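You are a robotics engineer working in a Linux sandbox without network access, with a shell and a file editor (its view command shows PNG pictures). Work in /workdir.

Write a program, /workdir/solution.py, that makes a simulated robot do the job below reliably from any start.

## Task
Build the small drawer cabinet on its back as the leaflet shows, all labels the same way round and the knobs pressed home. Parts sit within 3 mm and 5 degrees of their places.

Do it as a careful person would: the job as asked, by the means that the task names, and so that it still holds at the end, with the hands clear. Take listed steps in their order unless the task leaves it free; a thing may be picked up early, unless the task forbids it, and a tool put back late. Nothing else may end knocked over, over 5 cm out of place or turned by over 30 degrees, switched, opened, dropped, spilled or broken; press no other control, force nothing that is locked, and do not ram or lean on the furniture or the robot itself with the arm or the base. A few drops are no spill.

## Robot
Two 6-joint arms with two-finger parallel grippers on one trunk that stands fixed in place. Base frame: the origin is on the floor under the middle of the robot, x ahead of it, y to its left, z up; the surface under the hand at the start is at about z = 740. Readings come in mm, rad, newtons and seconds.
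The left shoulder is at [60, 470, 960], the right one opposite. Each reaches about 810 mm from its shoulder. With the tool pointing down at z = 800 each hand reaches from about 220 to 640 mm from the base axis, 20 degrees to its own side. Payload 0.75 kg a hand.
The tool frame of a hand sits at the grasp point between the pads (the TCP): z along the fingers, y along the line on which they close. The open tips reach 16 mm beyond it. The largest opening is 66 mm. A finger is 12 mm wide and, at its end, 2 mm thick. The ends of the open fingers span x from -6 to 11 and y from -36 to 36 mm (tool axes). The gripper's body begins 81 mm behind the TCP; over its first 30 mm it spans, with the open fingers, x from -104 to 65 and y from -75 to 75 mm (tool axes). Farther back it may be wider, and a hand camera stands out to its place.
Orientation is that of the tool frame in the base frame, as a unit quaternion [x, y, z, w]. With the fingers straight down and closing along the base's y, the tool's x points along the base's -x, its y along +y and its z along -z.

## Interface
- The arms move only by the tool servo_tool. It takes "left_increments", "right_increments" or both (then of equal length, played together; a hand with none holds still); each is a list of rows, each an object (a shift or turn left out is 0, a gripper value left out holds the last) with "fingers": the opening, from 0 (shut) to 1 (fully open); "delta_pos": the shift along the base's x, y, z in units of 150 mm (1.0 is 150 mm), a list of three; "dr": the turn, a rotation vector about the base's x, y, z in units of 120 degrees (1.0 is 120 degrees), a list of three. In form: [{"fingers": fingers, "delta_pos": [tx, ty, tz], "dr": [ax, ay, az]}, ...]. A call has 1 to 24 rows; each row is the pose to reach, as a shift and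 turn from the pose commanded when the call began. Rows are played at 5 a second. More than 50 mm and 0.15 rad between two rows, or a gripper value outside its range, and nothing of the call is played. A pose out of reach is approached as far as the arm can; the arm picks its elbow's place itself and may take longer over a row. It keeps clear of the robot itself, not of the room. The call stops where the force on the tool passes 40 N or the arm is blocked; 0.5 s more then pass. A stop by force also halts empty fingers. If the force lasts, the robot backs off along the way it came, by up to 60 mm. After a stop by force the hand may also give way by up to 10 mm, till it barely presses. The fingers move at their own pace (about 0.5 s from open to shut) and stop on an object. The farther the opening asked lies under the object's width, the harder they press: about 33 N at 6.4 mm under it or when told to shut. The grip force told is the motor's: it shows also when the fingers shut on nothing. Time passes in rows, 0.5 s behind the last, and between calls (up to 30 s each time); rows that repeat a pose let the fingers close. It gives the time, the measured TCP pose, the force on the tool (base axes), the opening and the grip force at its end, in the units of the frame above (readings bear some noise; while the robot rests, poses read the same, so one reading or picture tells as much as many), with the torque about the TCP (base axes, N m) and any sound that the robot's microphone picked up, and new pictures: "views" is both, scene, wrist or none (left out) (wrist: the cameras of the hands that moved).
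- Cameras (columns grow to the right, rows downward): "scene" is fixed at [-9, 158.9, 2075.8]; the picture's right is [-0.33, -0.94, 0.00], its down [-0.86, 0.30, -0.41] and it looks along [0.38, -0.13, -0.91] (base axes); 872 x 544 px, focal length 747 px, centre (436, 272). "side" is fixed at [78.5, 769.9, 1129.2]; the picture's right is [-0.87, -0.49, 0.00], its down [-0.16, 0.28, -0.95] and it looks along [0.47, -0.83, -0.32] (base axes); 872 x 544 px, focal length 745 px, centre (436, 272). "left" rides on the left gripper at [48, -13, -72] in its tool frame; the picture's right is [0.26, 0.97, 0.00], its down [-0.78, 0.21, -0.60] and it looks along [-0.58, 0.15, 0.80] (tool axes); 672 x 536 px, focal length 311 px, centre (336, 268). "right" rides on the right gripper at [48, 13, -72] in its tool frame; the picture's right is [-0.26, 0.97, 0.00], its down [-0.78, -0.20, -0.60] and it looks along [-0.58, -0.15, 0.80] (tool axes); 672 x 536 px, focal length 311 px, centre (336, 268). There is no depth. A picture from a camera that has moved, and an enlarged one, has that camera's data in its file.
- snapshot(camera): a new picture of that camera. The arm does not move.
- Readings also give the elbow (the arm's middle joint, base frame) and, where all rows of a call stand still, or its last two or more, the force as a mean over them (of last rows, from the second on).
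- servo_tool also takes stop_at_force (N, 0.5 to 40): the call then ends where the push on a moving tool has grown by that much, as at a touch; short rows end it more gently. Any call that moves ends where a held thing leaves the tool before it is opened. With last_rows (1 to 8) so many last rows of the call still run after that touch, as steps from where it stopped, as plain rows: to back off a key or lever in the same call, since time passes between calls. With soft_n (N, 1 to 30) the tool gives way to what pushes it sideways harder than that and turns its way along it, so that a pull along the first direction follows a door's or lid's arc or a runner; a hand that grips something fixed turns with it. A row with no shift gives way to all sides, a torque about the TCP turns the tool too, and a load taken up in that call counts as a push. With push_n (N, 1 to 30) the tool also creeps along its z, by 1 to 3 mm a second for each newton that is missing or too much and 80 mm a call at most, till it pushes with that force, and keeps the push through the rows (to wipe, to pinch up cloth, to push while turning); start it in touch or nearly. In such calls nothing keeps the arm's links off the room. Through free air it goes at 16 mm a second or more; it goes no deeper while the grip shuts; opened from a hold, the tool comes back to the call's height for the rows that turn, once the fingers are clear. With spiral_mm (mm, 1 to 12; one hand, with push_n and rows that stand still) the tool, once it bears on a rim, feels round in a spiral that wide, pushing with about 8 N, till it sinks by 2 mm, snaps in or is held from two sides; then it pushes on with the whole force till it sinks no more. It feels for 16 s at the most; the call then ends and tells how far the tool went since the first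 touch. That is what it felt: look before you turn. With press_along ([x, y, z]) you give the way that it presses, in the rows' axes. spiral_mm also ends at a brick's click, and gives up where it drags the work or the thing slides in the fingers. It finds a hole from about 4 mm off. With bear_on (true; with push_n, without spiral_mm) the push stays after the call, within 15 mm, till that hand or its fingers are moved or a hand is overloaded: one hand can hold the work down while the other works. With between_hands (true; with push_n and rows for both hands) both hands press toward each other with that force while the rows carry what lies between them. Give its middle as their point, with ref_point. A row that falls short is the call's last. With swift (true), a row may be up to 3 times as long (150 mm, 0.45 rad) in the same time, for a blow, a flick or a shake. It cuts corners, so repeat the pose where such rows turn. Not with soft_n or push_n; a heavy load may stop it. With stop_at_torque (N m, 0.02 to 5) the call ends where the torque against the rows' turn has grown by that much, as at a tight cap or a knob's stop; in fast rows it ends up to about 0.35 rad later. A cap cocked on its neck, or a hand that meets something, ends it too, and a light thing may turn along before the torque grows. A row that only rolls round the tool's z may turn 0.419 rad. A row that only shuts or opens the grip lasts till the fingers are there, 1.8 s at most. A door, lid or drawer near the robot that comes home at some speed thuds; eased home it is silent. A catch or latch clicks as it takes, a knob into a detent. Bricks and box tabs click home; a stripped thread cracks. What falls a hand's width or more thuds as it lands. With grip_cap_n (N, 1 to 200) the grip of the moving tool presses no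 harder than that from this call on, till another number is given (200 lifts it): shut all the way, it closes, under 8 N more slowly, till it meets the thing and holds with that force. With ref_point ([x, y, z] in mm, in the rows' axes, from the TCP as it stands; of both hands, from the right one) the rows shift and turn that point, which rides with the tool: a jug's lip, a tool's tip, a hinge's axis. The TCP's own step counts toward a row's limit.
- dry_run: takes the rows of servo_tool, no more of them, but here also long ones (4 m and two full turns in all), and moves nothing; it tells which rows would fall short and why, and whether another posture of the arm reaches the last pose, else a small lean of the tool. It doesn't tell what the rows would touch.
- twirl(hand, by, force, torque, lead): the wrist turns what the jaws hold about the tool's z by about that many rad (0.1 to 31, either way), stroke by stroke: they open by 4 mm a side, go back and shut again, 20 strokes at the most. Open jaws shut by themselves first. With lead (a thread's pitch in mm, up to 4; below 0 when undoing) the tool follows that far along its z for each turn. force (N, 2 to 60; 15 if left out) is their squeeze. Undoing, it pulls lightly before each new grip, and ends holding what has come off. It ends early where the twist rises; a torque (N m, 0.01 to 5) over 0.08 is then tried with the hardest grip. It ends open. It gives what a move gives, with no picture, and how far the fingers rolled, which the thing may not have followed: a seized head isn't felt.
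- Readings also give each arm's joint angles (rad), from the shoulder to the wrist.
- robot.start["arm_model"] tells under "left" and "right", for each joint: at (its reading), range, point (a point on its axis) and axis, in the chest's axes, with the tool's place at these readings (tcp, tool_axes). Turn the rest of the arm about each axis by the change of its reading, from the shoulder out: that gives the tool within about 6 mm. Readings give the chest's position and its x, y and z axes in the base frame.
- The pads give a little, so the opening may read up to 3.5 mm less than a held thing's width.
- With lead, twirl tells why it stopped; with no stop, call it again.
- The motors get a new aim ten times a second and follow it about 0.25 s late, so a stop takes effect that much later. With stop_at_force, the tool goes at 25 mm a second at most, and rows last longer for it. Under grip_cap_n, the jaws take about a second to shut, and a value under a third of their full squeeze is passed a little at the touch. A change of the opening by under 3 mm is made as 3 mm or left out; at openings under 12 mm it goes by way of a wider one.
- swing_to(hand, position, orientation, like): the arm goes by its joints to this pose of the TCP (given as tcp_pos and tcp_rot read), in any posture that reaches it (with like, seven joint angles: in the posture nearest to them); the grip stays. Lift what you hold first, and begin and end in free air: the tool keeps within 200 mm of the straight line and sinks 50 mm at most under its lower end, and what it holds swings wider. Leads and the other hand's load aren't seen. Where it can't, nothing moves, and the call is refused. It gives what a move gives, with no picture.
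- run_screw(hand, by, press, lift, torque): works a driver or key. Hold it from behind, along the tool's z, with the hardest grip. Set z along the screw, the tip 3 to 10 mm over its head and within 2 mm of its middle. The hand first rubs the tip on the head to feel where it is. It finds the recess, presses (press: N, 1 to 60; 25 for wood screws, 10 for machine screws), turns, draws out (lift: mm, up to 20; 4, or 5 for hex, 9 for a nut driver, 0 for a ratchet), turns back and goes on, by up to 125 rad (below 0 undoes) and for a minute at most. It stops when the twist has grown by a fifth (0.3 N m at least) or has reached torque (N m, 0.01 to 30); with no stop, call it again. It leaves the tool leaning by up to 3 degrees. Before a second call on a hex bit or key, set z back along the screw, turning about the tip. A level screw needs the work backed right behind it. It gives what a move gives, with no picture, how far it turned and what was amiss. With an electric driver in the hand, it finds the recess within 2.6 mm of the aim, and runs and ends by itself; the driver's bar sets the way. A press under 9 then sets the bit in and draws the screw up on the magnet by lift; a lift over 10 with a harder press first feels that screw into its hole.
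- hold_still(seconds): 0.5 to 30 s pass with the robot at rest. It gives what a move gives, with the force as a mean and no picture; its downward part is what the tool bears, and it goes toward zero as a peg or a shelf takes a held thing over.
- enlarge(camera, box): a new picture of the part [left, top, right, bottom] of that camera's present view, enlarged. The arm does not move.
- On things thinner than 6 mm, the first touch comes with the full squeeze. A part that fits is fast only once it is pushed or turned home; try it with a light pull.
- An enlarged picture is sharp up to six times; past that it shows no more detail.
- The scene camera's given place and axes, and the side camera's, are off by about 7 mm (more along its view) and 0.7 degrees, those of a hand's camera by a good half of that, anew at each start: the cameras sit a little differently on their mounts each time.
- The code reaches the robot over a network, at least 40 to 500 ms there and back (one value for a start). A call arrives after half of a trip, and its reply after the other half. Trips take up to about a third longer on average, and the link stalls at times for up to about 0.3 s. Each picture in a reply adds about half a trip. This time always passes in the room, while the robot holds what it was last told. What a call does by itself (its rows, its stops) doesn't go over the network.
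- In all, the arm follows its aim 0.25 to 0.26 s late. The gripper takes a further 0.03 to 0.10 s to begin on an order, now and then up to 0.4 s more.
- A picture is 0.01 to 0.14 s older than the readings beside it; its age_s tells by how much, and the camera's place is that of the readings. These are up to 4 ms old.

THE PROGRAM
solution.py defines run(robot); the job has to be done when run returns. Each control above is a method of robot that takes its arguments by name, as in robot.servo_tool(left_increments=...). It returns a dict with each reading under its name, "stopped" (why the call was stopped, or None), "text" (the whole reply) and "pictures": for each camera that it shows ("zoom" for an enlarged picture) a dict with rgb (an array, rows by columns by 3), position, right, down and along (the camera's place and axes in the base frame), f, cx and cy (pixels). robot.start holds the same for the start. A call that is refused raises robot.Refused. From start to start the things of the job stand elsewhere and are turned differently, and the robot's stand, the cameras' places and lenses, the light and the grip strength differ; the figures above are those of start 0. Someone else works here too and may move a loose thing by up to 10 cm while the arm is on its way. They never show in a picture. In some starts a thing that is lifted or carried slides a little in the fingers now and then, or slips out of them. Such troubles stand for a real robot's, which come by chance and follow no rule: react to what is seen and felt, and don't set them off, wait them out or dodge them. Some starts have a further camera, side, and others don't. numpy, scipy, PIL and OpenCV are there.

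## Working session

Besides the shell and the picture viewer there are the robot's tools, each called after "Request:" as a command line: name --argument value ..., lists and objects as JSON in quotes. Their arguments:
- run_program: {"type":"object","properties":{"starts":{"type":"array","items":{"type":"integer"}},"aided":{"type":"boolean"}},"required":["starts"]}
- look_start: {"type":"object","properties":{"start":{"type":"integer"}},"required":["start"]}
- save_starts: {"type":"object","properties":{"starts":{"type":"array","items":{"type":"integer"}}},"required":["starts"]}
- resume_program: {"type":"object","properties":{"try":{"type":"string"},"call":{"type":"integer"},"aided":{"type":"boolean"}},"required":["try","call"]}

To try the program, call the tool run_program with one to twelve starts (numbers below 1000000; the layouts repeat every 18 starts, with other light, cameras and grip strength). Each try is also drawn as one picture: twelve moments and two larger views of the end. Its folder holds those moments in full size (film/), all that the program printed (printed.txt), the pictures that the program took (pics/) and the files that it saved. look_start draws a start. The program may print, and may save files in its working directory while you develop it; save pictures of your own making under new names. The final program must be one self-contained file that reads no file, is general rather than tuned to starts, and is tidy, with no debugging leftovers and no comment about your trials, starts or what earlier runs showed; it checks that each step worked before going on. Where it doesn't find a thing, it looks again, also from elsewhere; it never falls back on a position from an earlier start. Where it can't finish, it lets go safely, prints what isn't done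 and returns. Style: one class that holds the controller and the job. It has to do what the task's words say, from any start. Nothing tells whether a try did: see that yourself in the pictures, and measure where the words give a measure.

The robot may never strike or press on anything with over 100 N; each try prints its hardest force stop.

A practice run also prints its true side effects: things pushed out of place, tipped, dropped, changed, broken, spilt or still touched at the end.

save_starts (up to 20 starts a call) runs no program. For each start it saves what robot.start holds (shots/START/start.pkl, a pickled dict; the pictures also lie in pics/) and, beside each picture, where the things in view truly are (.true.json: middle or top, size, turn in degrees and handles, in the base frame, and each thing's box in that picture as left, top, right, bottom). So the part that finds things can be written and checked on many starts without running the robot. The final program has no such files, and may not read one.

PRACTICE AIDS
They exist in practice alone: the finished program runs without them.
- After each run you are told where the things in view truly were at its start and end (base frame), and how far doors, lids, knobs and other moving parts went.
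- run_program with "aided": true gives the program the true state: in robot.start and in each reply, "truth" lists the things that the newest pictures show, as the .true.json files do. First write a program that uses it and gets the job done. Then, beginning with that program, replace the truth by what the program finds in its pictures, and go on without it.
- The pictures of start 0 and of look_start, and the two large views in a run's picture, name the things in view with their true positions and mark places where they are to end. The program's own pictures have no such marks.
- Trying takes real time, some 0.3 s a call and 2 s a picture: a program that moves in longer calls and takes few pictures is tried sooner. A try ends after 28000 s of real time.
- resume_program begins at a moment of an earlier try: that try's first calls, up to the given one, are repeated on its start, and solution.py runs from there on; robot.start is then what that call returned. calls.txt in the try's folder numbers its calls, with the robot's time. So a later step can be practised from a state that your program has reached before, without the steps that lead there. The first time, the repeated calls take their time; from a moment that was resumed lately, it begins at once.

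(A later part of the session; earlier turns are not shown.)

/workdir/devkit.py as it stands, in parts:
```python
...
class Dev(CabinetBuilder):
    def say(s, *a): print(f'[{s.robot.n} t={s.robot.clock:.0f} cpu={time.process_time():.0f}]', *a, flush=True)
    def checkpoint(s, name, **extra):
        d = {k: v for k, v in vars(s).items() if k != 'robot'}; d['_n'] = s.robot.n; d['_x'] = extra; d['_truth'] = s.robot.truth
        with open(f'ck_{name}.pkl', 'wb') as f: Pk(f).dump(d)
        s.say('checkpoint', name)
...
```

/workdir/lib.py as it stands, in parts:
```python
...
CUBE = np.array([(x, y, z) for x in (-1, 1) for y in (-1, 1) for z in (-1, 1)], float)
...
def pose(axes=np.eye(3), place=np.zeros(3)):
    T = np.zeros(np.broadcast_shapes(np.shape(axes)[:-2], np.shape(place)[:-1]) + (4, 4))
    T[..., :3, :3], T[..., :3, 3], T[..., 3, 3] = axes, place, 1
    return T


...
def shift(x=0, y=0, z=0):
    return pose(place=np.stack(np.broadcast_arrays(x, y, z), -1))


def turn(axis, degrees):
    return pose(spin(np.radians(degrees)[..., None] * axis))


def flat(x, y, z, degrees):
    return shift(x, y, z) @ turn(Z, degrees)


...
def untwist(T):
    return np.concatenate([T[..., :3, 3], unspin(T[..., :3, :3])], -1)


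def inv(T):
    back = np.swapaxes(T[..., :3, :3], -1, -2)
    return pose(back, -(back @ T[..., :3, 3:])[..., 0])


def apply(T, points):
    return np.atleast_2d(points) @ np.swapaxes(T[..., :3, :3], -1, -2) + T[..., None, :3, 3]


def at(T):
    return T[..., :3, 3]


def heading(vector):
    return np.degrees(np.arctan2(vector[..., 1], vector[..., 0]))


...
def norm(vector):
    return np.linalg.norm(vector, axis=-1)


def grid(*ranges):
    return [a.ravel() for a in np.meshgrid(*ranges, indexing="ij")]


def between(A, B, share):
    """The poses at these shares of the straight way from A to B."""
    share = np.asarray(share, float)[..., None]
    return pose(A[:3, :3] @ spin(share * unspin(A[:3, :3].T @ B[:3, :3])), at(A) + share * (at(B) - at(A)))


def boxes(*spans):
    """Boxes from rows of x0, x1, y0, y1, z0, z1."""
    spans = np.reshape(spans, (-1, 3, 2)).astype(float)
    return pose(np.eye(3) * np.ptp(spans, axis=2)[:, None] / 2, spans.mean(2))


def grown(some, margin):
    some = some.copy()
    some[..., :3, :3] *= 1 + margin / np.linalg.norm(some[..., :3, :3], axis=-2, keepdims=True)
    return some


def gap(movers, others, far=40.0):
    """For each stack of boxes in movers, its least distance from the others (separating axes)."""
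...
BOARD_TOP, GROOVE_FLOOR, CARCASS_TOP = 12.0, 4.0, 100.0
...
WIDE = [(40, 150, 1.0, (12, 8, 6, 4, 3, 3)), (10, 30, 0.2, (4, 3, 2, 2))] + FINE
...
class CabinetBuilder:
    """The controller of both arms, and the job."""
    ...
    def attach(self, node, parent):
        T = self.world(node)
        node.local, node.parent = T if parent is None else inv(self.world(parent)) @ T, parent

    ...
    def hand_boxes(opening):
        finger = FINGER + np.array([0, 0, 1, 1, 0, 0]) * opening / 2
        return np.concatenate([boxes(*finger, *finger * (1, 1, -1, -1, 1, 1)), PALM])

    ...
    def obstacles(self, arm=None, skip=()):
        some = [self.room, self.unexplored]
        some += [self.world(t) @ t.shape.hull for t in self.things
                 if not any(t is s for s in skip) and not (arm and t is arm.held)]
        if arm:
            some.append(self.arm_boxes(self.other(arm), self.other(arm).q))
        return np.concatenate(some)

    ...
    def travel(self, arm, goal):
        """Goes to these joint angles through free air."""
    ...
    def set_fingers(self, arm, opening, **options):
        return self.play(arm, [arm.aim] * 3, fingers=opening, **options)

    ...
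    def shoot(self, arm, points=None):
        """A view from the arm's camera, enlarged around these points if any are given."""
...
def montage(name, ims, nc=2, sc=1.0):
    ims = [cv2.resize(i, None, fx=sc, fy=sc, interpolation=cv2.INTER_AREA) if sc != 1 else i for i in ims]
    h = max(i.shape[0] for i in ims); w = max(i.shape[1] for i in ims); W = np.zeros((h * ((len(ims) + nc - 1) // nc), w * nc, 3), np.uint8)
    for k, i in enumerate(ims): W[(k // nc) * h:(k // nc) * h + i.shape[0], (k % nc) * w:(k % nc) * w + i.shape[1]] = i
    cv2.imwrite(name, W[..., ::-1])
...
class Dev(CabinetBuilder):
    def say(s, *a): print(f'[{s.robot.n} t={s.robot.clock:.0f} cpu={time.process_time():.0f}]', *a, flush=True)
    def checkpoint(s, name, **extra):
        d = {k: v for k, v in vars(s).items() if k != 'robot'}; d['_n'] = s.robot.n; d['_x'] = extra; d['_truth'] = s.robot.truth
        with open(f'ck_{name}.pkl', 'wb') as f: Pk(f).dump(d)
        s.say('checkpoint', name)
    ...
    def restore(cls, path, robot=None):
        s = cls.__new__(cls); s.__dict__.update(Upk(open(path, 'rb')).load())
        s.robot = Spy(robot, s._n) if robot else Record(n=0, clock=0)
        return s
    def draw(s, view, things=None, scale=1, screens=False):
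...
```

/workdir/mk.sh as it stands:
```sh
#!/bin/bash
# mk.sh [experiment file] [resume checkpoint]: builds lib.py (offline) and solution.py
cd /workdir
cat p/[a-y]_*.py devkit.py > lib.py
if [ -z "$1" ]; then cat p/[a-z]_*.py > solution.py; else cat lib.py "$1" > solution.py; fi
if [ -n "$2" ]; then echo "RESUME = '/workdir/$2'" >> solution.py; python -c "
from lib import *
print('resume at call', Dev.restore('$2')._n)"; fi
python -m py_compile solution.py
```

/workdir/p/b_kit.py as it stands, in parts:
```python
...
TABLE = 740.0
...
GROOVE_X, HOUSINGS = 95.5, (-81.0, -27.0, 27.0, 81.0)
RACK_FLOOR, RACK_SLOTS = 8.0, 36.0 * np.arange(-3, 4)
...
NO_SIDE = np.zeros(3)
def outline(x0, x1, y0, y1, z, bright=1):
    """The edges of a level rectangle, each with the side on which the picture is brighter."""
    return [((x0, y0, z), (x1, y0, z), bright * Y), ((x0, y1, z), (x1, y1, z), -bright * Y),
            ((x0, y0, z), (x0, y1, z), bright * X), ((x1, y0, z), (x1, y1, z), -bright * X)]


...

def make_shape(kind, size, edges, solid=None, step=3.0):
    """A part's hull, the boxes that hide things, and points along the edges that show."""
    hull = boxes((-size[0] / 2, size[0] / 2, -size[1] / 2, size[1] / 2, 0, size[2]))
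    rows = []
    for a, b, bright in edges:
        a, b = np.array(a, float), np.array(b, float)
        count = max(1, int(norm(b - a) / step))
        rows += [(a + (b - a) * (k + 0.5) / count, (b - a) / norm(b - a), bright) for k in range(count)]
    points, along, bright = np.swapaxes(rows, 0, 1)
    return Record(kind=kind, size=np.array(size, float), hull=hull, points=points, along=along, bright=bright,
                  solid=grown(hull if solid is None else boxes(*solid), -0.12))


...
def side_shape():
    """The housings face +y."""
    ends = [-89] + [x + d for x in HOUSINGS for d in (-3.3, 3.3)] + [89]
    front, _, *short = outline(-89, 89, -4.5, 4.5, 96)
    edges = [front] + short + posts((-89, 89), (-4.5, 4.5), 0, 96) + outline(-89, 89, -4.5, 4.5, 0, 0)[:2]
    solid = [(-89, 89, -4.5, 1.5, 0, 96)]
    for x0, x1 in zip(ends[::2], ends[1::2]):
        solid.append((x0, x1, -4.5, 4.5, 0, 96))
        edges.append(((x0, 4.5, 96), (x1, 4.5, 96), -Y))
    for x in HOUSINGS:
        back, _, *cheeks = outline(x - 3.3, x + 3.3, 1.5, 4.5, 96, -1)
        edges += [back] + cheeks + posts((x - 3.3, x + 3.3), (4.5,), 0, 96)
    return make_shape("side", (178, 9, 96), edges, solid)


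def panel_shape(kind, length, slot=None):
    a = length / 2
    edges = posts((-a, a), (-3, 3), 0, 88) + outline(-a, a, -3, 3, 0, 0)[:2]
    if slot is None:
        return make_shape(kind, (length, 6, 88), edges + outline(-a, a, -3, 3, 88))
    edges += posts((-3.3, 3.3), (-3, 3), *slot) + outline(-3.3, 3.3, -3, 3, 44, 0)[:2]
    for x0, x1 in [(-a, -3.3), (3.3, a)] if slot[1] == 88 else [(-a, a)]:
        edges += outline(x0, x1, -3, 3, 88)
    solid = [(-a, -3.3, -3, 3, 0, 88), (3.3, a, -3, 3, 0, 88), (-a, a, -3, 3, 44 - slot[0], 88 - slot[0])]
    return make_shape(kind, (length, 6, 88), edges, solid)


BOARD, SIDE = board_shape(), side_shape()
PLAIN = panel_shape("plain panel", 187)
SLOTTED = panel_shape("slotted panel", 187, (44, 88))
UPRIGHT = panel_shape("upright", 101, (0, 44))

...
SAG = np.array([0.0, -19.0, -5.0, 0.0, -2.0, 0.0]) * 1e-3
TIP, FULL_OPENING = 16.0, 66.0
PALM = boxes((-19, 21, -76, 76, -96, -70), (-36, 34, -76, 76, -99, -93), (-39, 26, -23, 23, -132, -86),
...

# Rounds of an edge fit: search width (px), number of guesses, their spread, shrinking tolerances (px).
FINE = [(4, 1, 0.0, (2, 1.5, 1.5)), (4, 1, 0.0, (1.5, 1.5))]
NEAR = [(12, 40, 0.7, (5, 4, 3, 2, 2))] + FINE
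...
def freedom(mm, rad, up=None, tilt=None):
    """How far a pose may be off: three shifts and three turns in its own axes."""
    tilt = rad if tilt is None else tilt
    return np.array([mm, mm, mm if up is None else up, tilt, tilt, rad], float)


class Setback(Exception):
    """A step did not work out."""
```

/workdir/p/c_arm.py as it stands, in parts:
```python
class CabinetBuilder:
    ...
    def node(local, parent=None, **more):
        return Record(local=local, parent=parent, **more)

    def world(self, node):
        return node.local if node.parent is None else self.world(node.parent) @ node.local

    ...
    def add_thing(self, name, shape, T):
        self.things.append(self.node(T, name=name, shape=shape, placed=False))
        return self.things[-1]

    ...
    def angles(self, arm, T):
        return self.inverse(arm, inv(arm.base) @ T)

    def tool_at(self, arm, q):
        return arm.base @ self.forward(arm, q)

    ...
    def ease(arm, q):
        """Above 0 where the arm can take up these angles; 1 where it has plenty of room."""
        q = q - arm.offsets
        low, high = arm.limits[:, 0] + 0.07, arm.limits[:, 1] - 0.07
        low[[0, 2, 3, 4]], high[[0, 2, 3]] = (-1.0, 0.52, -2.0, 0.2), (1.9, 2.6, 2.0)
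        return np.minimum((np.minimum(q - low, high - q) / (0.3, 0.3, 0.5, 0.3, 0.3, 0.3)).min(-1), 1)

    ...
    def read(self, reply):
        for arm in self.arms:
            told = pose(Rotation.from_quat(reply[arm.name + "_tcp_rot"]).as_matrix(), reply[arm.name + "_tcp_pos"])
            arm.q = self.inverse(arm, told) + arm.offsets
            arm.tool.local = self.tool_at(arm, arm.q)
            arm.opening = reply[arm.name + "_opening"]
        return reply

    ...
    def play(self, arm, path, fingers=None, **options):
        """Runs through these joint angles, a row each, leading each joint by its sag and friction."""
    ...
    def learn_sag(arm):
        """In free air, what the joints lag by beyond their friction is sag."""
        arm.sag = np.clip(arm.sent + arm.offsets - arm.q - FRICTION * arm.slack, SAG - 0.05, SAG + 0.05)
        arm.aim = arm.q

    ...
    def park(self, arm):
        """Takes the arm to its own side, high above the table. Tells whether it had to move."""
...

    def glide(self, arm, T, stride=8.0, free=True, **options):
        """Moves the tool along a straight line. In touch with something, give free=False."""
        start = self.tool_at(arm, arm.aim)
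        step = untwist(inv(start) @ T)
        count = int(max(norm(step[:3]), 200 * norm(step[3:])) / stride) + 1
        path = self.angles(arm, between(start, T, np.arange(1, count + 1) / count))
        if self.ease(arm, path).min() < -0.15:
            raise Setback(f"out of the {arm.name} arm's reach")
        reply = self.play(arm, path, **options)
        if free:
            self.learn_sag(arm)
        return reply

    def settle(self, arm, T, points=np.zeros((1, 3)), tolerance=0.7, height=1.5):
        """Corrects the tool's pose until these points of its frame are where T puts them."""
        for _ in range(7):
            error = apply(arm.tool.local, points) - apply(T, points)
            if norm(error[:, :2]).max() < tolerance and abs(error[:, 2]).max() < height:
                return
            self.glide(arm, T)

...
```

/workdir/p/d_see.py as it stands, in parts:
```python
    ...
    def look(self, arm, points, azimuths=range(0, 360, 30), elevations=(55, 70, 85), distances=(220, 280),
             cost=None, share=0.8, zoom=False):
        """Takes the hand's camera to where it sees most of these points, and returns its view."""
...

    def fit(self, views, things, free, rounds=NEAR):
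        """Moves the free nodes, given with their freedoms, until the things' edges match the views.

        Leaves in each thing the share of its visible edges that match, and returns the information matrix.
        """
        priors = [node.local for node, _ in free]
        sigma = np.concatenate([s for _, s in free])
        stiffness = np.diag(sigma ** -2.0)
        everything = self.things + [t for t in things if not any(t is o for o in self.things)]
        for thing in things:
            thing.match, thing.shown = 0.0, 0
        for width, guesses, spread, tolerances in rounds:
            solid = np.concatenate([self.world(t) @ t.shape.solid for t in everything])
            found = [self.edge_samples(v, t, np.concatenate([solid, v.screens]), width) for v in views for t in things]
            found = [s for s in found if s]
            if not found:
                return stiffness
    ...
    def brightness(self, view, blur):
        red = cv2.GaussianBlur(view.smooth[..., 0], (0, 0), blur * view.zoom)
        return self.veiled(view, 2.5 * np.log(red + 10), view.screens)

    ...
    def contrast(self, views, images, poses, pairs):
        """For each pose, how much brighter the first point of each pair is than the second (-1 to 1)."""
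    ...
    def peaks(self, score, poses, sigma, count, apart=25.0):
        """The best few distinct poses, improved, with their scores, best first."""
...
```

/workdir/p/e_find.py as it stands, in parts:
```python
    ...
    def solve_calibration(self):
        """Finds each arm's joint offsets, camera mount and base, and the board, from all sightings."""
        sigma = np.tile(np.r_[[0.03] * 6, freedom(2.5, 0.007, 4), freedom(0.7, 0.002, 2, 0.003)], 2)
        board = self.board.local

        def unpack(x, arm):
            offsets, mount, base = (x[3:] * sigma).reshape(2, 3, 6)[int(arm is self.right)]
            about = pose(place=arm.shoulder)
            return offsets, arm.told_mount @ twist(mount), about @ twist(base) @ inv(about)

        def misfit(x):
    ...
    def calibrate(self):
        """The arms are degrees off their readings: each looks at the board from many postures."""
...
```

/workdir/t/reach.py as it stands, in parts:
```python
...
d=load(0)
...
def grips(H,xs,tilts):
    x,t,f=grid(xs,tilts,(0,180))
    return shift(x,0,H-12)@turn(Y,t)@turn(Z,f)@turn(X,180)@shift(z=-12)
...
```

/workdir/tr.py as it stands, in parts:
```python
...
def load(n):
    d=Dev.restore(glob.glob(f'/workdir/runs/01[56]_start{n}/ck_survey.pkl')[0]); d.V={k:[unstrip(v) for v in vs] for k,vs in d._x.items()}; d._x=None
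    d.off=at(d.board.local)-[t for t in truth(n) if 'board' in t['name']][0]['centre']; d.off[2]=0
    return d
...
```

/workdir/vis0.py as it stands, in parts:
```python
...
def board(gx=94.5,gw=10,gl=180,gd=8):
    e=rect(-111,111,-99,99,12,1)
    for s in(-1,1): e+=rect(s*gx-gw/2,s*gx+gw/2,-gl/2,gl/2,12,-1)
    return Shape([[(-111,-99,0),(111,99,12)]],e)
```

```bash
cd /workdir
python - <<'EOF'
import re
s=open('/workdir/p/e_find.py').read()
s=s.replace("np.r_[[0.03] * 6, freedom(2.5, 0.007, 4), freedom(0.7, 0.002, 2, 0.003)]","np.r_[OFFSET_SPREAD, freedom(2.5, 0.005, 5), freedom(2, 0.004, 3, 0.006)]")
s+='''
    def find_rack(self, views):
        """Finds the rack by the bright top edges of its panels, and tells the panels apart by their marks."""
        pairs = [((x, y, 98), (x, y + s * 11, 98)) for x, y, s in zip(*grid(range(-80, 81, 20), RACK_SLOTS, (-1, 1)))]
        pairs += [((s * 83, y, 98), (s * 103, y, 98)) for y in RACK_SLOTS for s in (-1, 1)] * 2
        pairs, images = np.array(pairs, float), [self.brightness(view, 2.0) for view in views]
        x, y, angle = grid(range(330, 620, 12), range(80, 420, 5), range(-40, 41, 4))
        found = self.peaks(lambda poses: self.contrast(views, images, poses, pairs),
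                           flat(x, y, TABLE, angle), freedom(4, 0.03, 4, 0.001), 3)
        images, wanted = [self.brightness(view, 0.3) for view in views], [SIDE] * 2 + [PLAIN] * 3 + [SLOTTED, UPRIGHT]
        for T, _ in found:
            rack = self.node(T)
            slots = [self.node(shift(y=y, z=RACK_FLOOR), rack, shape=PLAIN) for y in RACK_SLOTS]
            self.fit(views, slots, [(rack, freedom(8, 0.02, 3, 0.005))] + [(v, freedom(1, 0.003)) for v in views[1:]])
            table = []
            for slot in slots:
                options = {}
                for shape, angle in (PLAIN, 0), (SLOTTED, 0), (UPRIGHT, 0), (SIDE, 0), (SIDE, 180):
                    panel = self.node(self.world(slot) @ turn(Z, angle), shape=shape)
                    self.fit(views, [panel], [(panel, np.array([3, 0.7, 0.7, 0.01, 0.002, 0.005]))],
                             among=[s for s in slots if s is not slot])
                    panel.score = 2 * panel.match + self.contrast(views, images, panel.local[None], shape.marks)[0]
                    options.setdefault(shape.kind, []).append(panel)
                table.append([max(options[shape.kind], key=lambda p: p.score) for shape in wanted])
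            rows, columns = linear_sum_assignment([[-panel.score for panel in row] for row in table])
            panels = [table[r][c] for r, c in zip(rows, columns)]
            if min(panel.match for panel in panels) > 0.6:
                self.rack = self.add_thing("rack", RACK, rack.local)
                self.panels = [self.add_thing(p.shape.kind, p.shape, p.local) for p in panels]
                return True
        return False
'''
open('/workdir/p/e_find.py','w').write(s)
s=open('/workdir/p/d_see.py').read()
s=s.replace("def fit(self, views, things, free, rounds=NEAR):","def fit(self, views, things, free, rounds=NEAR, among=()):")
s=s.replace("everything = self.things + [t for t in things if not any(t is o for o in self.things)]","everything = {id(t): t for t in [*self.things, *things, *among]}.values()")
open('/workdir/p/d_see.py','w').write(s)
s=open('/workdir/p/b_kit.py').read()
s=s.replace('''def make_shape(kind, size, edges, solid=None, step=3.0):
    """A part's hull, the boxes that hide things, and points along the edges that show."""''','''def make_shape(kind, size, edges, solid=None, marks=(), step=3.0):
    """A part's hull, the boxes that hide things, points along its edges, and telling bright-dark pairs."""''')
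s=s.replace("solid=grown(hull if solid is None else boxes(*solid), -0.12))","solid=grown(hull if solid is None else boxes(*solid), -0.12),\n                  marks=np.array(marks or [(NO_SIDE, NO_SIDE)], float))")
s=s.replace('''return make_shape("side", (178, 9, 96), edges, solid)''','''marks = [((x + s * 5.6, 3, 96), (x + s, 3, 96)) for x in HOUSINGS for s in (-1, 1)]
    return make_shape("side", (178, 9, 96), edges, solid, marks)''')
s=s.replace("def panel_shape(kind, length, slot=None):","def panel_shape(kind, length, slot=None, marks=()):")
s=s.replace("return make_shape(kind, (length, 6, 88), edges, solid)","return make_shape(kind, (length, 6, 88), edges, solid, marks)")
s=s.replace('''187, (44, 88))''','''187, (44, 88),
                      [((s * 7, y, 88), (s * 1.5, y, 88)) for s in (-1, 1) for y in (-1, 1)])''')
s=s.replace('''UPRIGHT = panel_shape("upright", 101, (0, 44))''','''UPRIGHT = panel_shape("upright", 101, (0, 44),
                      [((s * 45, 0, 88), (s * x, 0, 88)) for s in (-1, 1) for x in (56, 65, 75, 85)])
RACK = make_shape("rack", (200, 250, 30), outline(-100, 100, -125, 125, RACK_FLOOR, 0),
                  [(-100, 100, -125, 125, 0, RACK_FLOOR), (-45, 45, -125, 125, 0, 30)])''')
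s=s.replace("TIP, FULL_OPENING = 16.0, 66.0","OFFSET_SPREAD = (0.015, 0.012, 0.012, 0.04, 0.025, 0.045)  # how far the joints may be off their readings, rad\nTIP, FULL_OPENING = 16.0, 66.0")
open('/workdir/p/b_kit.py','w').write(s)
s=open('/workdir/p/c_arm.py').read()
old=s[s.index("    def glide("):s.index("    def settle(")]
new='''    def glide(self, arm, *corners, stride=8.0, free=True, **options):
        """Moves the tool along straight lines through these poses. In touch with something, give free=False."""
        poses = [self.tool_at(arm, arm.aim)]
        for T in corners:
            step = untwist(inv(poses[-1]) @ T)
            count = int(max(norm(step[:3]), 120 * norm(step[3:])) / stride) + 1
            poses += list(between(poses[-1], T, np.arange(1, count + 1) / count))
        path = self.angles(arm, np.array(poses[1:]))
        if self.ease(arm, path).min() < -0.15:
            raise Setback(f"out of the {arm.name} arm's reach")
        reply = self.play(arm, path, **options)
        if free:
            self.learn_sag(arm)
        return reply

'''
s=s.replace(old,new)
open('/workdir/p/c_arm.py','w').write(s)
EOF
cat > x/e1.py <<'EOF'
def experiment(d):
    d.calibrate(); d.album=[]
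    r=d.solve_calibration(); d.say('cal',len(d.sightings),abs(r).max(),at(d.board.local))
    d.park(d.right)
    pts=np.array([470,240,836])+CUBE[::2]*(100,120,0)
    V=[d.look(d.left,pts,elevations=(75,88),distances=(240,280),share=0.7)]
    q0=d.left.q
    V.append(d.look(d.left,pts,elevations=(65,75,88),distances=(240,280),share=0.7,cost=lambda qs,c:-np.minimum(abs(qs[:,5]-q0[5]),1.5)*2))
    d.say(d.find_rack(V),[(p.name,at(p.local)) for p in d.panels])
    d.unexplored=boxes((570,1000,-230,330,TABLE,1100),(180,1000,-900,-150,TABLE,850))
    d.checkpoint('rack')
    montage('rack.png',[d.draw(v) for v in V])
EOF
./mk.sh x/e1.py
```

```text
(no output)
```

Request:
run_program --starts '[3]' --aided true

```text
start 3: the program ran to its end; ended at 161 s after 56 calls; force stops 0; side effects: none; picture: runs/016_start3/film.png
truly, at the start (base frame, mm): grooved back board middle [396.0, 12.0, 746.0], turned -86.0 degrees; housed side panel middle [429.0, 348.0, 796.0], turned 3.0 degrees; housed side panel middle [437.0, 205.0, 796.0], turned 3.0 degrees; slotted panel middle [435.0, 241.0, 792.0], turned 3.0 degrees; short upright middle [431.0, 312.0, 792.0], turned 3.0 degrees; plain panel middle [427.0, 384.0, 792.0], turned 3.0 degrees; plain panel middle [433.0, 276.0, 792.0], turned 3.0 degrees; plain panel middle [439.0, 169.0, 792.0], turned 3.0 degrees; red drawer box middle [496.0, -295.0, 796.0], turned 0.0 degrees; yellow drawer box middle [356.0, -193.0, 796.0], turned -100.0 degrees; green drawer box middle [374.0, -295.0, 796.0], turned 0.0 degrees; blue drawer box middle [513.0, -227.0, 796.0], turned 179.0 degrees; wide drawer box middle [439.0, -411.0, 796.0], turned 137.0 degrees; wooden knob middle [282.0, -195.0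, 758.0], turned 90.0 degrees; wooden knob middle [282.0, -245.0, 758.0], turned 90.0 degrees; wooden knob middle [282.0, -295.0, 758.0], turned 90.0 degrees
truly, at the end (base frame, mm): grooved back board middle [396.0, 12.0, 746.0], turned -86.0 degrees; housed side panel middle [429.0, 348.0, 796.0], turned 3.0 degrees; housed side panel middle [437.0, 205.0, 796.0], turned 3.0 degrees; slotted panel middle [435.0, 241.0, 792.0], turned 3.0 degrees; short upright middle [431.0, 312.0, 792.0], turned 3.0 degrees; plain panel middle [427.0, 384.0, 792.0], turned 3.0 degrees; plain panel middle [433.0, 276.0, 792.0], turned 3.0 degrees; plain panel middle [439.0, 169.0, 792.0], turned 3.0 degrees; red drawer box middle [496.0, -295.0, 796.0], turned 0.0 degrees; yellow drawer box middle [356.0, -193.0, 796.0], turned -100.0 degrees; green drawer box middle [374.0, -295.0, 796.0], turned 0.0 degrees; blue drawer box middle [513.0, -227.0, 796.0], turned 179.0 degrees; wide drawer box middle [439.0, -411.0, 796.0], turned 137.0 degrees; wooden knob middle [282.0, -195.0, 758.0], turned 90.0 degrees; wooden knob middle [282.0, -245.0, 758.0], turned 90.0 degrees; wooden knob middle [282.0, -295.0, 758.0], turned 90.0 degrees
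[49 t=139 cpu=4] cal 16 2.886967465644684 [395.2    9.55 740.  ]
[56 t=161 cpu=6] True [('plain panel', array([439.31, 163.96, 749.54])), ('side', array([436.83, 201.01, 748.44])), ('slotted panel', array([435.2 , 237.14, 748.65])), ('plain panel', array([433.39, 272.88, 748.44])), ('upright', array([431.63, 310.2 , 747.97])), ('side', array([429.52, 345.49, 748.02])), ('plain panel', array([427.83, 380.38, 747.09]))]
[56 t=161 cpu=6] checkpoint rack
```

```bash
cd /workdir && ls runs/016_start3 && cat > p/f_hand.py <<'EOF'

    # ------------------------------------------------------------------------ taking hold

    def plan_grip(self, arm, thing, grips, homes, lifts=(0, 110)):
        """The best grip for taking the thing to one of these homes: (grip, home, merit)."""
        homes = np.array(homes)
        starts = self.world(thing) @ grips.poses
        qs = self.angles(arm, np.array([starts, starts @ shift(z=-APPROACH), shift(z=60) @ starts]))
        ends = self.angles(arm, shift(z=np.array(lifts))[:, None, None] @ homes[:, None] @ grips.poses)
        ease = np.minimum(self.ease(arm, qs).min(0), self.ease(arm, ends).min(0))
        others = self.obstacles(skip=[thing])
        room = gap(starts[:, None] @ self.hand_boxes(grips.opening), others)
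        merit = 2 * np.minimum(ease, 0.6) + 0.3 * ease + 0.1 * np.minimum(room, 8) - grips.cost
        merit[(ease <= 0) | (room < 1.5)] = -np.inf
        h, g = np.unravel_index(merit.argmax(), merit.shape)
        return Record(pose=grips.poses[g], width=grips.width, opening=grips.opening), homes[h], merit[h, g]

    def take(self, arm, thing, grip):
        arm.fingers = FULL_OPENING
        self.travel(arm, self.angles(arm, self.world(thing) @ grip.pose @ shift(z=-APPROACH)))
        view = self.shoot(arm)
        self.fit([view], [thing], [(thing, freedom(3, 0.01, 2, 0.005))])
        if thing.match < 0.5:
            raise Setback(f"the {thing.name} is not where it was")
        T = self.world(thing) @ grip.pose
        self.glide(arm, T @ shift(z=-32), fingers=grip.opening)
        self.settle(arm, T @ shift(z=-32), tolerance=1.5)
        self.glide(arm, T)
        self.settle(arm, T)
        self.set_fingers(arm, 0)
        if not grip.width - 4.5 < arm.opening < grip.width + 3:
            raise Setback(f"the fingers missed the {thing.name}")
        arm.held, thing.parent, thing.local = thing, arm.tool, inv(grip.pose)
        return view
EOF
cat >> p/b_kit.py <<'EOF'
EOF
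python - <<'EOF'
s=open('/workdir/p/b_kit.py').read()
s=s.replace('''# Rounds of an edge fit''','''PINCH, APPROACH = 12.0, 55.0  # how far beyond the TCP the fingers pinch; how far back a grip begins


def pinches(xs, leans, height, width, opening):
    """Tool poses that close across a part's y from above and lean along its length."""
    x, lean, half_turn = grid(xs, leans, (0, 180))
    poses = shift(x, 0, height) @ turn(Y, lean) @ turn(Z, half_turn) @ turn(X, 180) @ shift(z=-PINCH)
    return Record(poses=poses, width=width, opening=opening, cost=(x / 50) ** 2 + (lean / 55) ** 2)


# Rounds of an edge fit''')
open('/workdir/p/b_kit.py','w').write(s)
EOF
cat > x/e2.py <<'EOF'
def experiment(d):
    L,R=d.left,d.right
    if d.board.local[0,1]<0: d.board.local=d.board.local@turn(Z,180)
    side=d.panels[1]
    homes=[d.board.local@flat(s*95.5,0,4,s*90) for s in (1,)]
    grip,home,merit=d.plan_grip(L,side,pinches(range(-40,41,10),range(-35,36,5),96-14,9,24),homes,(0,30))
    d.say(at(grip.pose),grip.pose[:3,2],merit,at(home))
    v=d.take(L,side,grip); d.say('opening',L.opening,d.robot.log[-1]['r']['left_finger_force'],side.match)
    ims=[d.draw(v,[])]
    T=L.tool.local
    d.glide(L,shift(z=110)@T)
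    d.say('lifted',at(L.tool.local)-at(T),L.opening)
    d.checkpoint('lifted',home=home,grip=grip)
    d.travel(L,d.angles(L,shift(z=25)@home@inv(side.local)))
    pts=np.concatenate([apply(d.world(side),SIDE.points[::10]),apply(home,[(x,0,9) for x in range(-90,91,20)])])
    o=d.look(R,pts,elevations=(25,35,45),distances=(220,260,300),share=0.4,zoom=True)
    w=d.shoot(L)
    before=side.local; b0=d.board.local
    d.fit([o,w],[side,d.board],[(side,freedom(3,.04)),(o,freedom(3,.01)),(d.board,freedom(2,.005,1,.003))])
    d.say('in hand',untwist(inv(before)@side.local)*[1,1,1,57,57,57],'board',untwist(inv(b0)@d.board.local)*[1,1,1,57,57,57],side.match,d.board.match)
    ims+=[d.draw(o),d.draw(w)]
    d.hold_t=d.robot.hold_still(seconds=20)
    o2=d.shoot(R,pts); o2.local=o.local; before=side.local
    d.fit([o2],[side],[(side,freedom(3,.04))])
    d.say('after 20 s',untwist(inv(before)@side.local)*[1,1,1,57,57,57],side.match)
    ims.append(d.shoot(R,apply(L.tool.local,CUBE*20)).rgb)
    montage('e2.png',ims)
    d.checkpoint('hover',home=home,grip=grip)
EOF
./mk.sh x/e2.py runs/016_start3/ck_rack.pkl
```

```text
calls.txt
ck_rack.pkl
film
film.png
log.pkl
pics
printed.txt
rack.png
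solution.py
resume at call 56
```

Request:
resume_program --try "runs/016_start3" --call 56

```text
start 3: the program ran to its end; ended at 203 s after 18 calls; force stops 0; side effects: chest side is still touched; picture: runs/017_start3/film.png
truly, at the start (base frame, mm): grooved back board middle [396.0, 12.0, 746.0], turned -86.0 degrees; housed side panel middle [429.0, 348.0, 796.0], turned 3.0 degrees; housed side panel middle [437.0, 205.0, 796.0], turned 3.0 degrees; slotted panel middle [435.0, 241.0, 792.0], turned 3.0 degrees; short upright middle [431.0, 312.0, 792.0], turned 3.0 degrees; plain panel middle [427.0, 384.0, 792.0], turned 3.0 degrees; plain panel middle [433.0, 276.0, 792.0], turned 3.0 degrees; plain panel middle [439.0, 169.0, 792.0], turned 3.0 degrees; red drawer box middle [496.0, -295.0, 796.0], turned 0.0 degrees; yellow drawer box middle [356.0, -193.0, 796.0], turned -100.0 degrees; green drawer box middle [374.0, -295.0, 796.0], turned 0.0 degrees; blue drawer box middle [513.0, -227.0, 796.0], turned 179.0 degrees; wide drawer box middle [439.0, -411.0, 796.0], turned 137.0 degrees; wooden knob middle [282.0, -195.0, 758.0], turned 90.0 degrees; wooden knob middle [282.0, -245.0, 758.0], turned 90.0 degrees; wooden knob middle [282.0, -295.0, 758.0], turned 90.0 degrees
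truly, at the end (base frame, mm): grooved back board middle [396.0, 12.0, 746.0], turned -86.0 degrees; housed side panel middle [429.0, 348.0, 796.0], turned 3.0 degrees; housed side panel middle [404.0, -83.0, 810.0], turned 5.0 degrees; slotted panel middle [435.0, 241.0, 792.0], turned 3.0 degrees; short upright middle [431.0, 312.0, 792.0], turned 3.0 degrees; plain panel middle [427.0, 384.0, 792.0], turned 3.0 degrees; plain panel middle [433.0, 276.0, 792.0], turned 3.0 degrees; plain panel middle [439.0, 169.0, 792.0], turned 3.0 degrees; red drawer box middle [496.0, -295.0, 796.0], turned 0.0 degrees; yellow drawer box middle [356.0, -193.0, 796.0], turned -100.0 degrees; green drawer box middle [374.0, -295.0, 796.0], turned 0.0 degrees; blue drawer box middle [513.0, -227.0, 796.0], turned 179.0 degrees; wide drawer box middle [439.0, -411.0, 796.0], turned 137.0 degrees; wooden knob middle [282.0, -195.0, 758.0], turned 90.0 degrees; wooden knob middle [282.0, -245.0, 758.0], turned 90.0 degrees; wooden knob middle [282.0, -295.0, 758.0], turned 90.0 degrees
[56 t=161 cpu=0] [-46.88   0.    91.83] [ 0.57 -0.   -0.82] -inf [402.46 -85.68 744.  ]
[66 t=172 cpu=0] opening 8.3 32.1 0.8410596026490066
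[67 t=175 cpu=0] lifted [ -1.88   0.71 108.24] 8.3
[67 t=175 cpu=0] checkpoint lifted
[71 t=182 cpu=1] in hand [-0.65  0.06 -2.01  0.07 -0.11  0.07] board [ 1.07  0.24  0.47  0.04  0.1  -0.07] 0.9385026737967914 0.8858447488584474
[73 t=203 cpu=1] after 20 s [-1.65 -1.21 -2.67 -0.27  0.1   0.37] 0.9138755980861244
[74 t=203 cpu=1] checkpoint hover
```

View /workdir/runs/017_start3/e2.png

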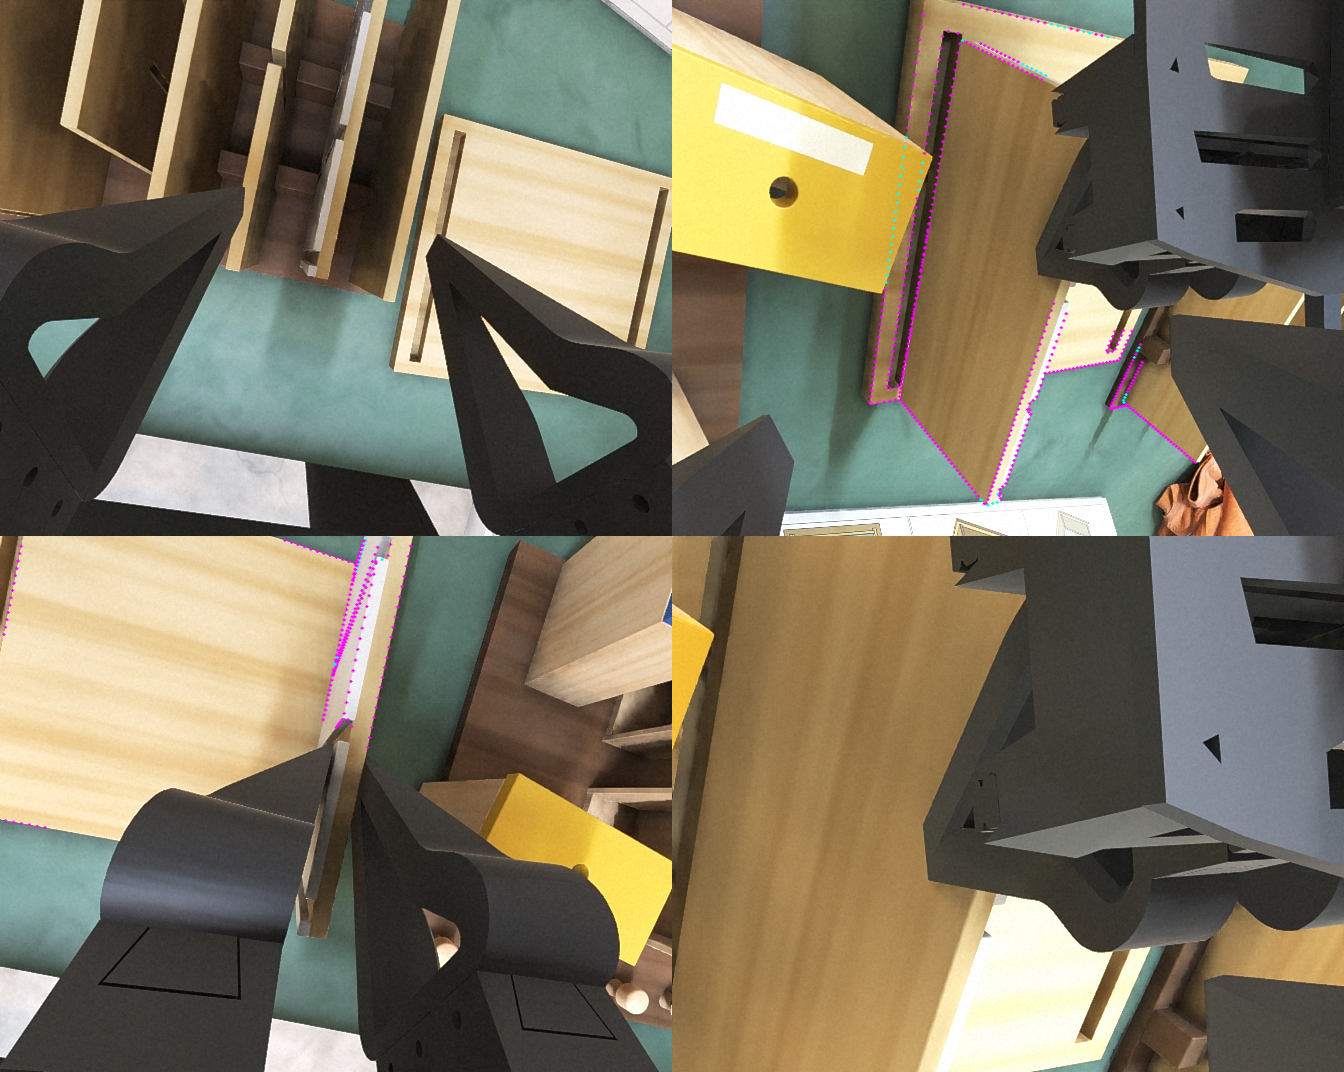

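```bash
cd /workdir && OMP_NUM_THREADS=1 python -c "
from lib import *
d=Dev.restore('runs/016_start3/ck_rack.pkl'); L=d.left
if d.board.local[0,1]<0: d.board.local=d.board.local@turn(Z,180)
print(d.board.local)
side=d.panels[1]; home=d.board.local@flat(95.5,0,4,90)
g=pinches(range(-40,41,20),range(-35,36,35),82,9,24)
st=side.local@g.poses
print(d.ease(L,d.angles(L,st)).reshape(5,6)); print(d.ease(L,d.angles(L,home@g.poses)).reshape(5,6)); print(gap(st[:,None]@d.hand_boxes(24),d.obstacles(skip=[side])).reshape(5,6))
print(d.angles(L,home@g.poses)[:2], L.limits)
"; cat runs/017_start3/calls.txt | tail -20 | cut -c1-150
```

```text
[[  0.08   1.     0.   395.2 ]
 [ -1.     0.08   0.     9.55]
 [  0.     0.     1.   740.  ]
 [  0.     0.     0.     1.  ]]
[[ 1.    1.    1.    1.    1.    1.  ]
 [ 1.    1.    1.    1.    0.96  0.96]
 [ 1.    1.    1.    1.    0.71  0.71]
 [ 1.    1.    1.    1.    0.42  0.42]
 [ 1.    1.    1.    1.   -0.06 -0.06]]
[[-0.04 -0.04 -0.66 -0.66 -0.66 -0.66]
 [-0.28 -0.28 -0.66 -0.66 -0.66 -0.66]
 [-0.66 -0.66 -0.66 -0.66 -0.66 -0.66]
 [-0.66 -0.66 -0.66 -0.66 -0.66 -0.66]
 [-0.66 -0.66 -0.66 -0.66 -0.66 -0.66]]
[[  3.53   1.24   9.22   9.22   1.22  -7.89]
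 [  3.53   1.23   9.21   9.21  -8.32 -27.86]
 [  3.52   1.23   9.2    9.21 -28.29 -47.83]
 [  3.51   1.22   9.2   -1.92 -48.26 -67.8 ]
 [  3.51   1.21   9.19 -21.89 -68.23 -87.77]]
[[ 1.26  1.15  0.52 -0.62  1.36 -1.71]
 [ 1.26  1.15  0.52 -0.62  1.36  1.44]] [[-3.05  3.05]
 [-1.82  1.22]
 [ 0.03  3.11]
 [-3.05  3.05]
 [-1.83  2.2 ]
 [-3.05  3.05]]
55 161.0 s servo_tool
56 161.1 s snapshot
57 163.4 s servo_tool
58 163.5 s snapshot
59 164.8 s servo_tool
60 166.4 s servo_tool
61 167.2 s servo_tool
62 168.1 s servo_tool
63 168.9 s servo_tool
64 169.7 s servo_tool
65 170.5 s servo_tool
66 171.9 s servo_tool
67 175.3 s servo_tool
68 178.9 s servo_tool
69 181.6 s servo_tool
70 181.7 s enlarge
71 181.9 s snapshot
72 202.6 s hold_still
73 202.7 s enlarge
74 202.9 s enlarge
```

```bash
cd /workdir && python -c "
import pickle
for e in pickle.load(open('runs/017_start3/log.pkl','rb')):
    r=e['r']; print(e['n'],e['name'],r.get('clock'),r.get('left_tcp_pos'),r.get('right_tcp_pos'),r.get('left_contact_force'),r.get('left_opening'))
print(r.keys())
"
```

```text
57 servo_tool 163.4 [360.3, 195.3, 882.6] [300.8, -397.5, 1012.6] [-2.2, 4.5, 0.9] 65.9
58 snapshot None None None None None
59 servo_tool 164.8 [375.1, 196.5, 867.0] [300.7, -397.5, 1012.6] [-3.6, 5.3, 2.5] 24.1
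60 servo_tool 166.4 [394.9, 198.3, 838.8] [300.6, -397.6, 1012.5] [-4.5, 3.4, 2.2] 24.1
61 servo_tool 167.2 [395.5, 198.1, 840.6] [300.6, -397.6, 1012.5] [3.8, -5.3, -5.2] 24.1
62 servo_tool 168.1 [392.3, 198.8, 840.3] [300.5, -397.6, 1012.5] [4.3, -4.0, -3.6] 24.1
63 servo_tool 168.9 [392.7, 199.3, 839.0] [300.5, -397.6, 1012.5] [-4.8, 4.4, 2.4] 24.1
64 servo_tool 169.7 [394.8, 197.4, 840.4] [300.5, -397.9, 1012.2] [-1.0, 1.6, -1.8] 24.1
65 servo_tool 170.5 [393.8, 197.7, 840.7] [300.5, -398.0, 1012.2] [3.0, -3.9, -4.6] 24.1
66 servo_tool 171.9 [393.5, 198.8, 841.3] [300.4, -398.0, 1012.2] [4.0, -5.7, -0.3] 8.3
67 servo_tool 175.3 [391.4, 200.2, 950.2] [300.3, -398.0, 1012.2] [0.2, -0.3, -5.5] 8.3
68 servo_tool 178.9 [357.5, -87.6, 856.0] [300.2, -398.4, 1012.1] [-5.0, 14.7, 0.3] 8.3
69 servo_tool 181.6 [357.7, -87.9, 855.6] [348.8, -215.1, 966.1] [-3.5, 13.8, -0.2] 8.3
70 enlarge None None None None None
71 snapshot None None None None None
72 hold_still 202.6 [358.3, -87.9, 854.8] [350.4, -213.8, 966.5] [-2.0, 5.5, 0.8] 8.3
73 enlarge None None None None None
74 enlarge None None None None None
dict_keys(['stopped', 'text', '4.00 times; it has an f, cx and cy of its own'])
```

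```bash
cd /workdir
python - <<'EOF'
s=open('/workdir/devkit.py').read()
s=s.replace('''    def checkpoint(''','''    def play(s, arm, path, *a, **k):
        q0=arm.q; r=CabinetBuilder.play(s, arm, path, *a, **k)
        s.robot.log[-1]['m']=dict(arm=arm.name,sent=arm.sent,read=arm.q-arm.offsets,q0=q0-arm.offsets,slack=arm.slack,aim=arm.aim-arm.offsets,held=bool(arm.held))
        return r
    def checkpoint(''')
open('/workdir/devkit.py','w').write(s)
EOF
cat > x/e3.py <<'EOF'
def experiment(d):
    L,R=d.left,d.right
    if d.board.local[0,1]<0: d.board.local=d.board.local@turn(Z,180)
    B=d.board; goal=flat(335,5,TABLE,-103)
    g=pinches(range(-60,61,20),(-25,-15,0,15,25),BOARD_TOP-0.5,10.7,16.5); g.poses=flat(-105.65,0,0,90)@g.poses
    grip,home,merit=d.plan_grip(L,B,g,[goal],(0,30))
    d.say(at(grip.pose),grip.pose[:3,2],merit)
    v=d.take(L,B,grip); d.say('opening',L.opening,B.match)
    ims=[d.draw(v,[])]
    ims.append(d.shoot(L).rgb)
    d.glide(L,goal@grip.pose,stride=4,free=False)
    d.say('at',at(d.world(B)),heading(d.world(B)[:3,0]),d.robot.log[-1]['r']['left_contact_force'],L.opening)
    ims.append(d.shoot(L).rgb)
    d.set_fingers(L,16.5); d.attach(B,None); L.held=None
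    d.glide(L,L.tool.local@shift(z=-60)); d.set_fingers(L,66)
    w=d.shoot(L); B.local=flat(*at(B.local)[:2],TABLE,heading(B.local[:3,0]))
    d.fit([w],[B],[(B,freedom(10,.1,1,.003))],WIDE); d.say('seen',at(B.local),heading(B.local[:3,0]),B.match)
    ims.append(d.draw(w))
    montage('e2.png',ims)
    d.checkpoint('moved')
EOF
./mk.sh x/e3.py runs/016_start3/ck_rack.pkl
```

```text
resume at call 56
```

Request:
resume_program --try "runs/016_start3" --call 56

```text
start 3: the program ran to its end; ended at 179 s after 11 calls; force stops 1, the hardest at 40 N; side effects: chest back is still touched; picture: runs/018_start3/film.png
truly, at the start (base frame, mm): grooved back board middle [396.0, 12.0, 746.0], turned -86.0 degrees; housed side panel middle [429.0, 348.0, 796.0], turned 3.0 degrees; housed side panel middle [437.0, 205.0, 796.0], turned 3.0 degrees; slotted panel middle [435.0, 241.0, 792.0], turned 3.0 degrees; short upright middle [431.0, 312.0, 792.0], turned 3.0 degrees; plain panel middle [427.0, 384.0, 792.0], turned 3.0 degrees; plain panel middle [433.0, 276.0, 792.0], turned 3.0 degrees; plain panel middle [439.0, 169.0, 792.0], turned 3.0 degrees; red drawer box middle [496.0, -295.0, 796.0], turned 0.0 degrees; yellow drawer box middle [356.0, -193.0, 796.0], turned -100.0 degrees; green drawer box middle [374.0, -295.0, 796.0], turned 0.0 degrees; blue drawer box middle [513.0, -227.0, 796.0], turned 179.0 degrees; wide drawer box middle [439.0, -411.0, 796.0], turned 137.0 degrees; wooden knob middle [282.0, -195.0, 758.0], turned 90.0 degrees; wooden knob middle [282.0, -245.0, 758.0], turned 90.0 degrees; wooden knob middle [282.0, -295.0, 758.0], turned 90.0 degrees
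truly, at the end (base frame, mm): grooved back board middle [396.0, 11.0, 746.0], turned -86.0 degrees; housed side panel middle [429.0, 348.0, 796.0], turned 3.0 degrees; housed side panel middle [437.0, 205.0, 796.0], turned 3.0 degrees; slotted panel middle [435.0, 241.0, 792.0], turned 3.0 degrees; short upright middle [431.0, 312.0, 792.0], turned 3.0 degrees; plain panel middle [427.0, 384.0, 792.0], turned 3.0 degrees; plain panel middle [433.0, 276.0, 792.0], turned 3.0 degrees; plain panel middle [439.0, 169.0, 792.0], turned 3.0 degrees; red drawer box middle [496.0, -295.0, 796.0], turned 0.0 degrees; yellow drawer box middle [356.0, -193.0, 796.0], turned -100.0 degrees; green drawer box middle [374.0, -295.0, 796.0], turned 0.0 degrees; blue drawer box middle [513.0, -227.0, 796.0], turned 179.0 degrees; wide drawer box middle [439.0, -411.0, 796.0], turned 137.0 degrees; wooden knob middle [282.0, -195.0, 758.0], turned 90.0 degrees; wooden knob middle [282.0, -245.0, 758.0], turned 90.0 degrees; wooden knob middle [282.0, -295.0, 758.0], turned 90.0 degrees
[56 t=161 cpu=0] [-105.65  -43.11   23.09] [-0.    0.26 -0.97] 1.2894637091120034
[67] STOPPED stopped in row 2 (left hand): the force on the tool passed its limit at 40 N (the readings are from after the stop); the commanded pose is now the measured one
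Traceback (most recent call last):
  File "solution.py", line 979, in run
    try: experiment(d)
         ~~~~~~~~~~^^^
  File "solution.py", line 990, in experiment
    v=d.take(L,B,grip); d.say('opening',L.opening,B.match)
  File "solution.py", line 901, in take
    self.settle(arm, T)
    ~~~~~~~~~~~^^^^^^^^
  File "solution.py", line 523, in settle
    self.glide(arm, T)
    ~~~~~~~~~~^^^^^^^^
  File "solution.py", line 512, in glide
    reply = self.play(arm, path, **options)
  File "solution.py", line 950, in play
    q0=arm.q; r=CabinetBuilder.play(s, arm, path, *a, **k)
                ~~~~~~~~~~~~~~~~~~~^^^^^^^^^^^^^^^^^^^^^^^
  File "solution.py", line 430, in play
    raise Setback(f"the {arm.name} arm was stopped: {reply['stopped']}")
<run_path>.Setback: the left arm was stopped: stopped in row 2 (left hand): the force on the tool passed its limit at 40 N (the readings are from after the stop); the commanded pose is now the measured one
[67 t=179 cpu=0] FAILED
[67 t=179 cpu=0] checkpoint fail
```

```bash
cd /workdir && cat > t/log.py <<'EOF'
import sys,pickle,numpy as np
np.set_printoptions(precision=1,suppress=True,linewidth=200)
a=sys.argv[2] if len(sys.argv)>2 else 'left'
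lo=int(sys.argv[3]) if len(sys.argv)>3 else 0; hi=int(sys.argv[4]) if len(sys.argv)>4 else 99999
for e in pickle.load(open(sys.argv[1]+'/log.pkl','rb')):
    r=e['r']; m=e.get('m')
    if 'clock' in r and lo<=e['n']<=hi and (not m or m['arm']==a): print(e['n'],e['name'][:5],r['clock'],r[a+'_tcp_pos'],r[a+'_contact_force'],r[a+'_opening'],*(((m['sent']-m['read'])*1e3,m['slack']) if m else ()))
EOF
python t/log.py runs/018_start3; OMP_NUM_THREADS=1 python -c "
from lib import *
d=Dev.restore('runs/018_start3/ck_fail.pkl'); L=d.left
print(d.board.local); M=inv(d.board.local)@L.tool.local; print(M, apply(M,[(0,8.25,16),(0,-8.25,16)]))
"; ls runs/018_start3/film
```

```text
57 servo 165.7 [367.3, 196.7, 937.7] [-2.8, 4.8, -1.3] 65.9
58 servo 170.1 [332.1, 112.8, 812.2] [-3.1, 4.9, 1.5] 65.9 [ -3.8   1.7 -12.3  -3.6 -15.2   0.6] [-1.  1. -1. -1. -1.  1.]
60 servo 171.4 [340.1, 109.8, 788.8] [-4.3, 4.3, 2.9] 16.2 [ -3.1  -6.9  -5.6  -5.7 -12.8  -1. ] [-1.  1. -1. -1. -1. -1.]
61 servo 172.3 [338.8, 112.3, 789.5] [4.4, -7.7, -4.1] 16.2 [ -1.3 -30.2   1.9  -5.7  -1.2   5. ] [-0.4 -1.   1.  -1.   1.   1. ]
62 servo 173.1 [338.8, 112.9, 790.4] [-0.6, 1.2, -4.8] 16.2 [ -0.  -29.  -15.7  -2.4  -0.6   0.9] [ 0.2 -1.  -1.  -0.9  1.   1. ]
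63 servo 173.9 [338.7, 111.9, 790.6] [-1.4, 2.7, -0.4] 16.2 [ -0.1 -15.7 -17.8   2.1  -1.5  -9.9] [ 0.3  0.2 -1.   1.   1.  -1. ]
64 servo 175.3 [348.4, 107.2, 768.9] [-7.0, 8.9, 15.7] 16.9 [ -8.5   9.8 -13.   -0.1 -16.1  -3.4] [-1.  1. -1. -1. -1.  1.]
65 servo 176.3 [349.0, 106.9, 768.8] [-5.8, 4.6, 24.3] 16.9 [-12.1  27.4   1.4   8.2 -14.6   1.1] [-1.  1.  1.  1. -1.  1.]
66 servo 177.3 [349.2, 106.9, 768.7] [-8.1, 7.2, 35.4] 16.9 [-14.9  45.3   2.7  10.2  -4.5   6.1] [-1.   1.   1.   1.   0.4  1. ]
67 servo 178.6 [348.8, 107.0, 768.9] [-1.1, 0.7, 4.6] 16.6
[[  0.08   1.    -0.   396.02]
 [ -1.     0.08   0.     9.58]
 [  0.     0.     1.   739.3 ]
 [  0.     0.     0.     1.  ]]
[[  -0.01   -1.      0.02 -100.77]
 [  -0.96    0.01    0.27  -42.22]
 [  -0.27   -0.02   -0.96   31.92]
 [   0.      0.      0.      1.  ]] [[-108.75  -37.8    16.4 ]
 [ -92.25  -37.96   16.65]]
00_161s.png
01_161s.png
02_161s.png
03_170s.png
04_170s.png
05_170s.png
06_170s.png
07_170s.png
08_170s.png
09_179s.png
10_179s.png
11_179s.png
```

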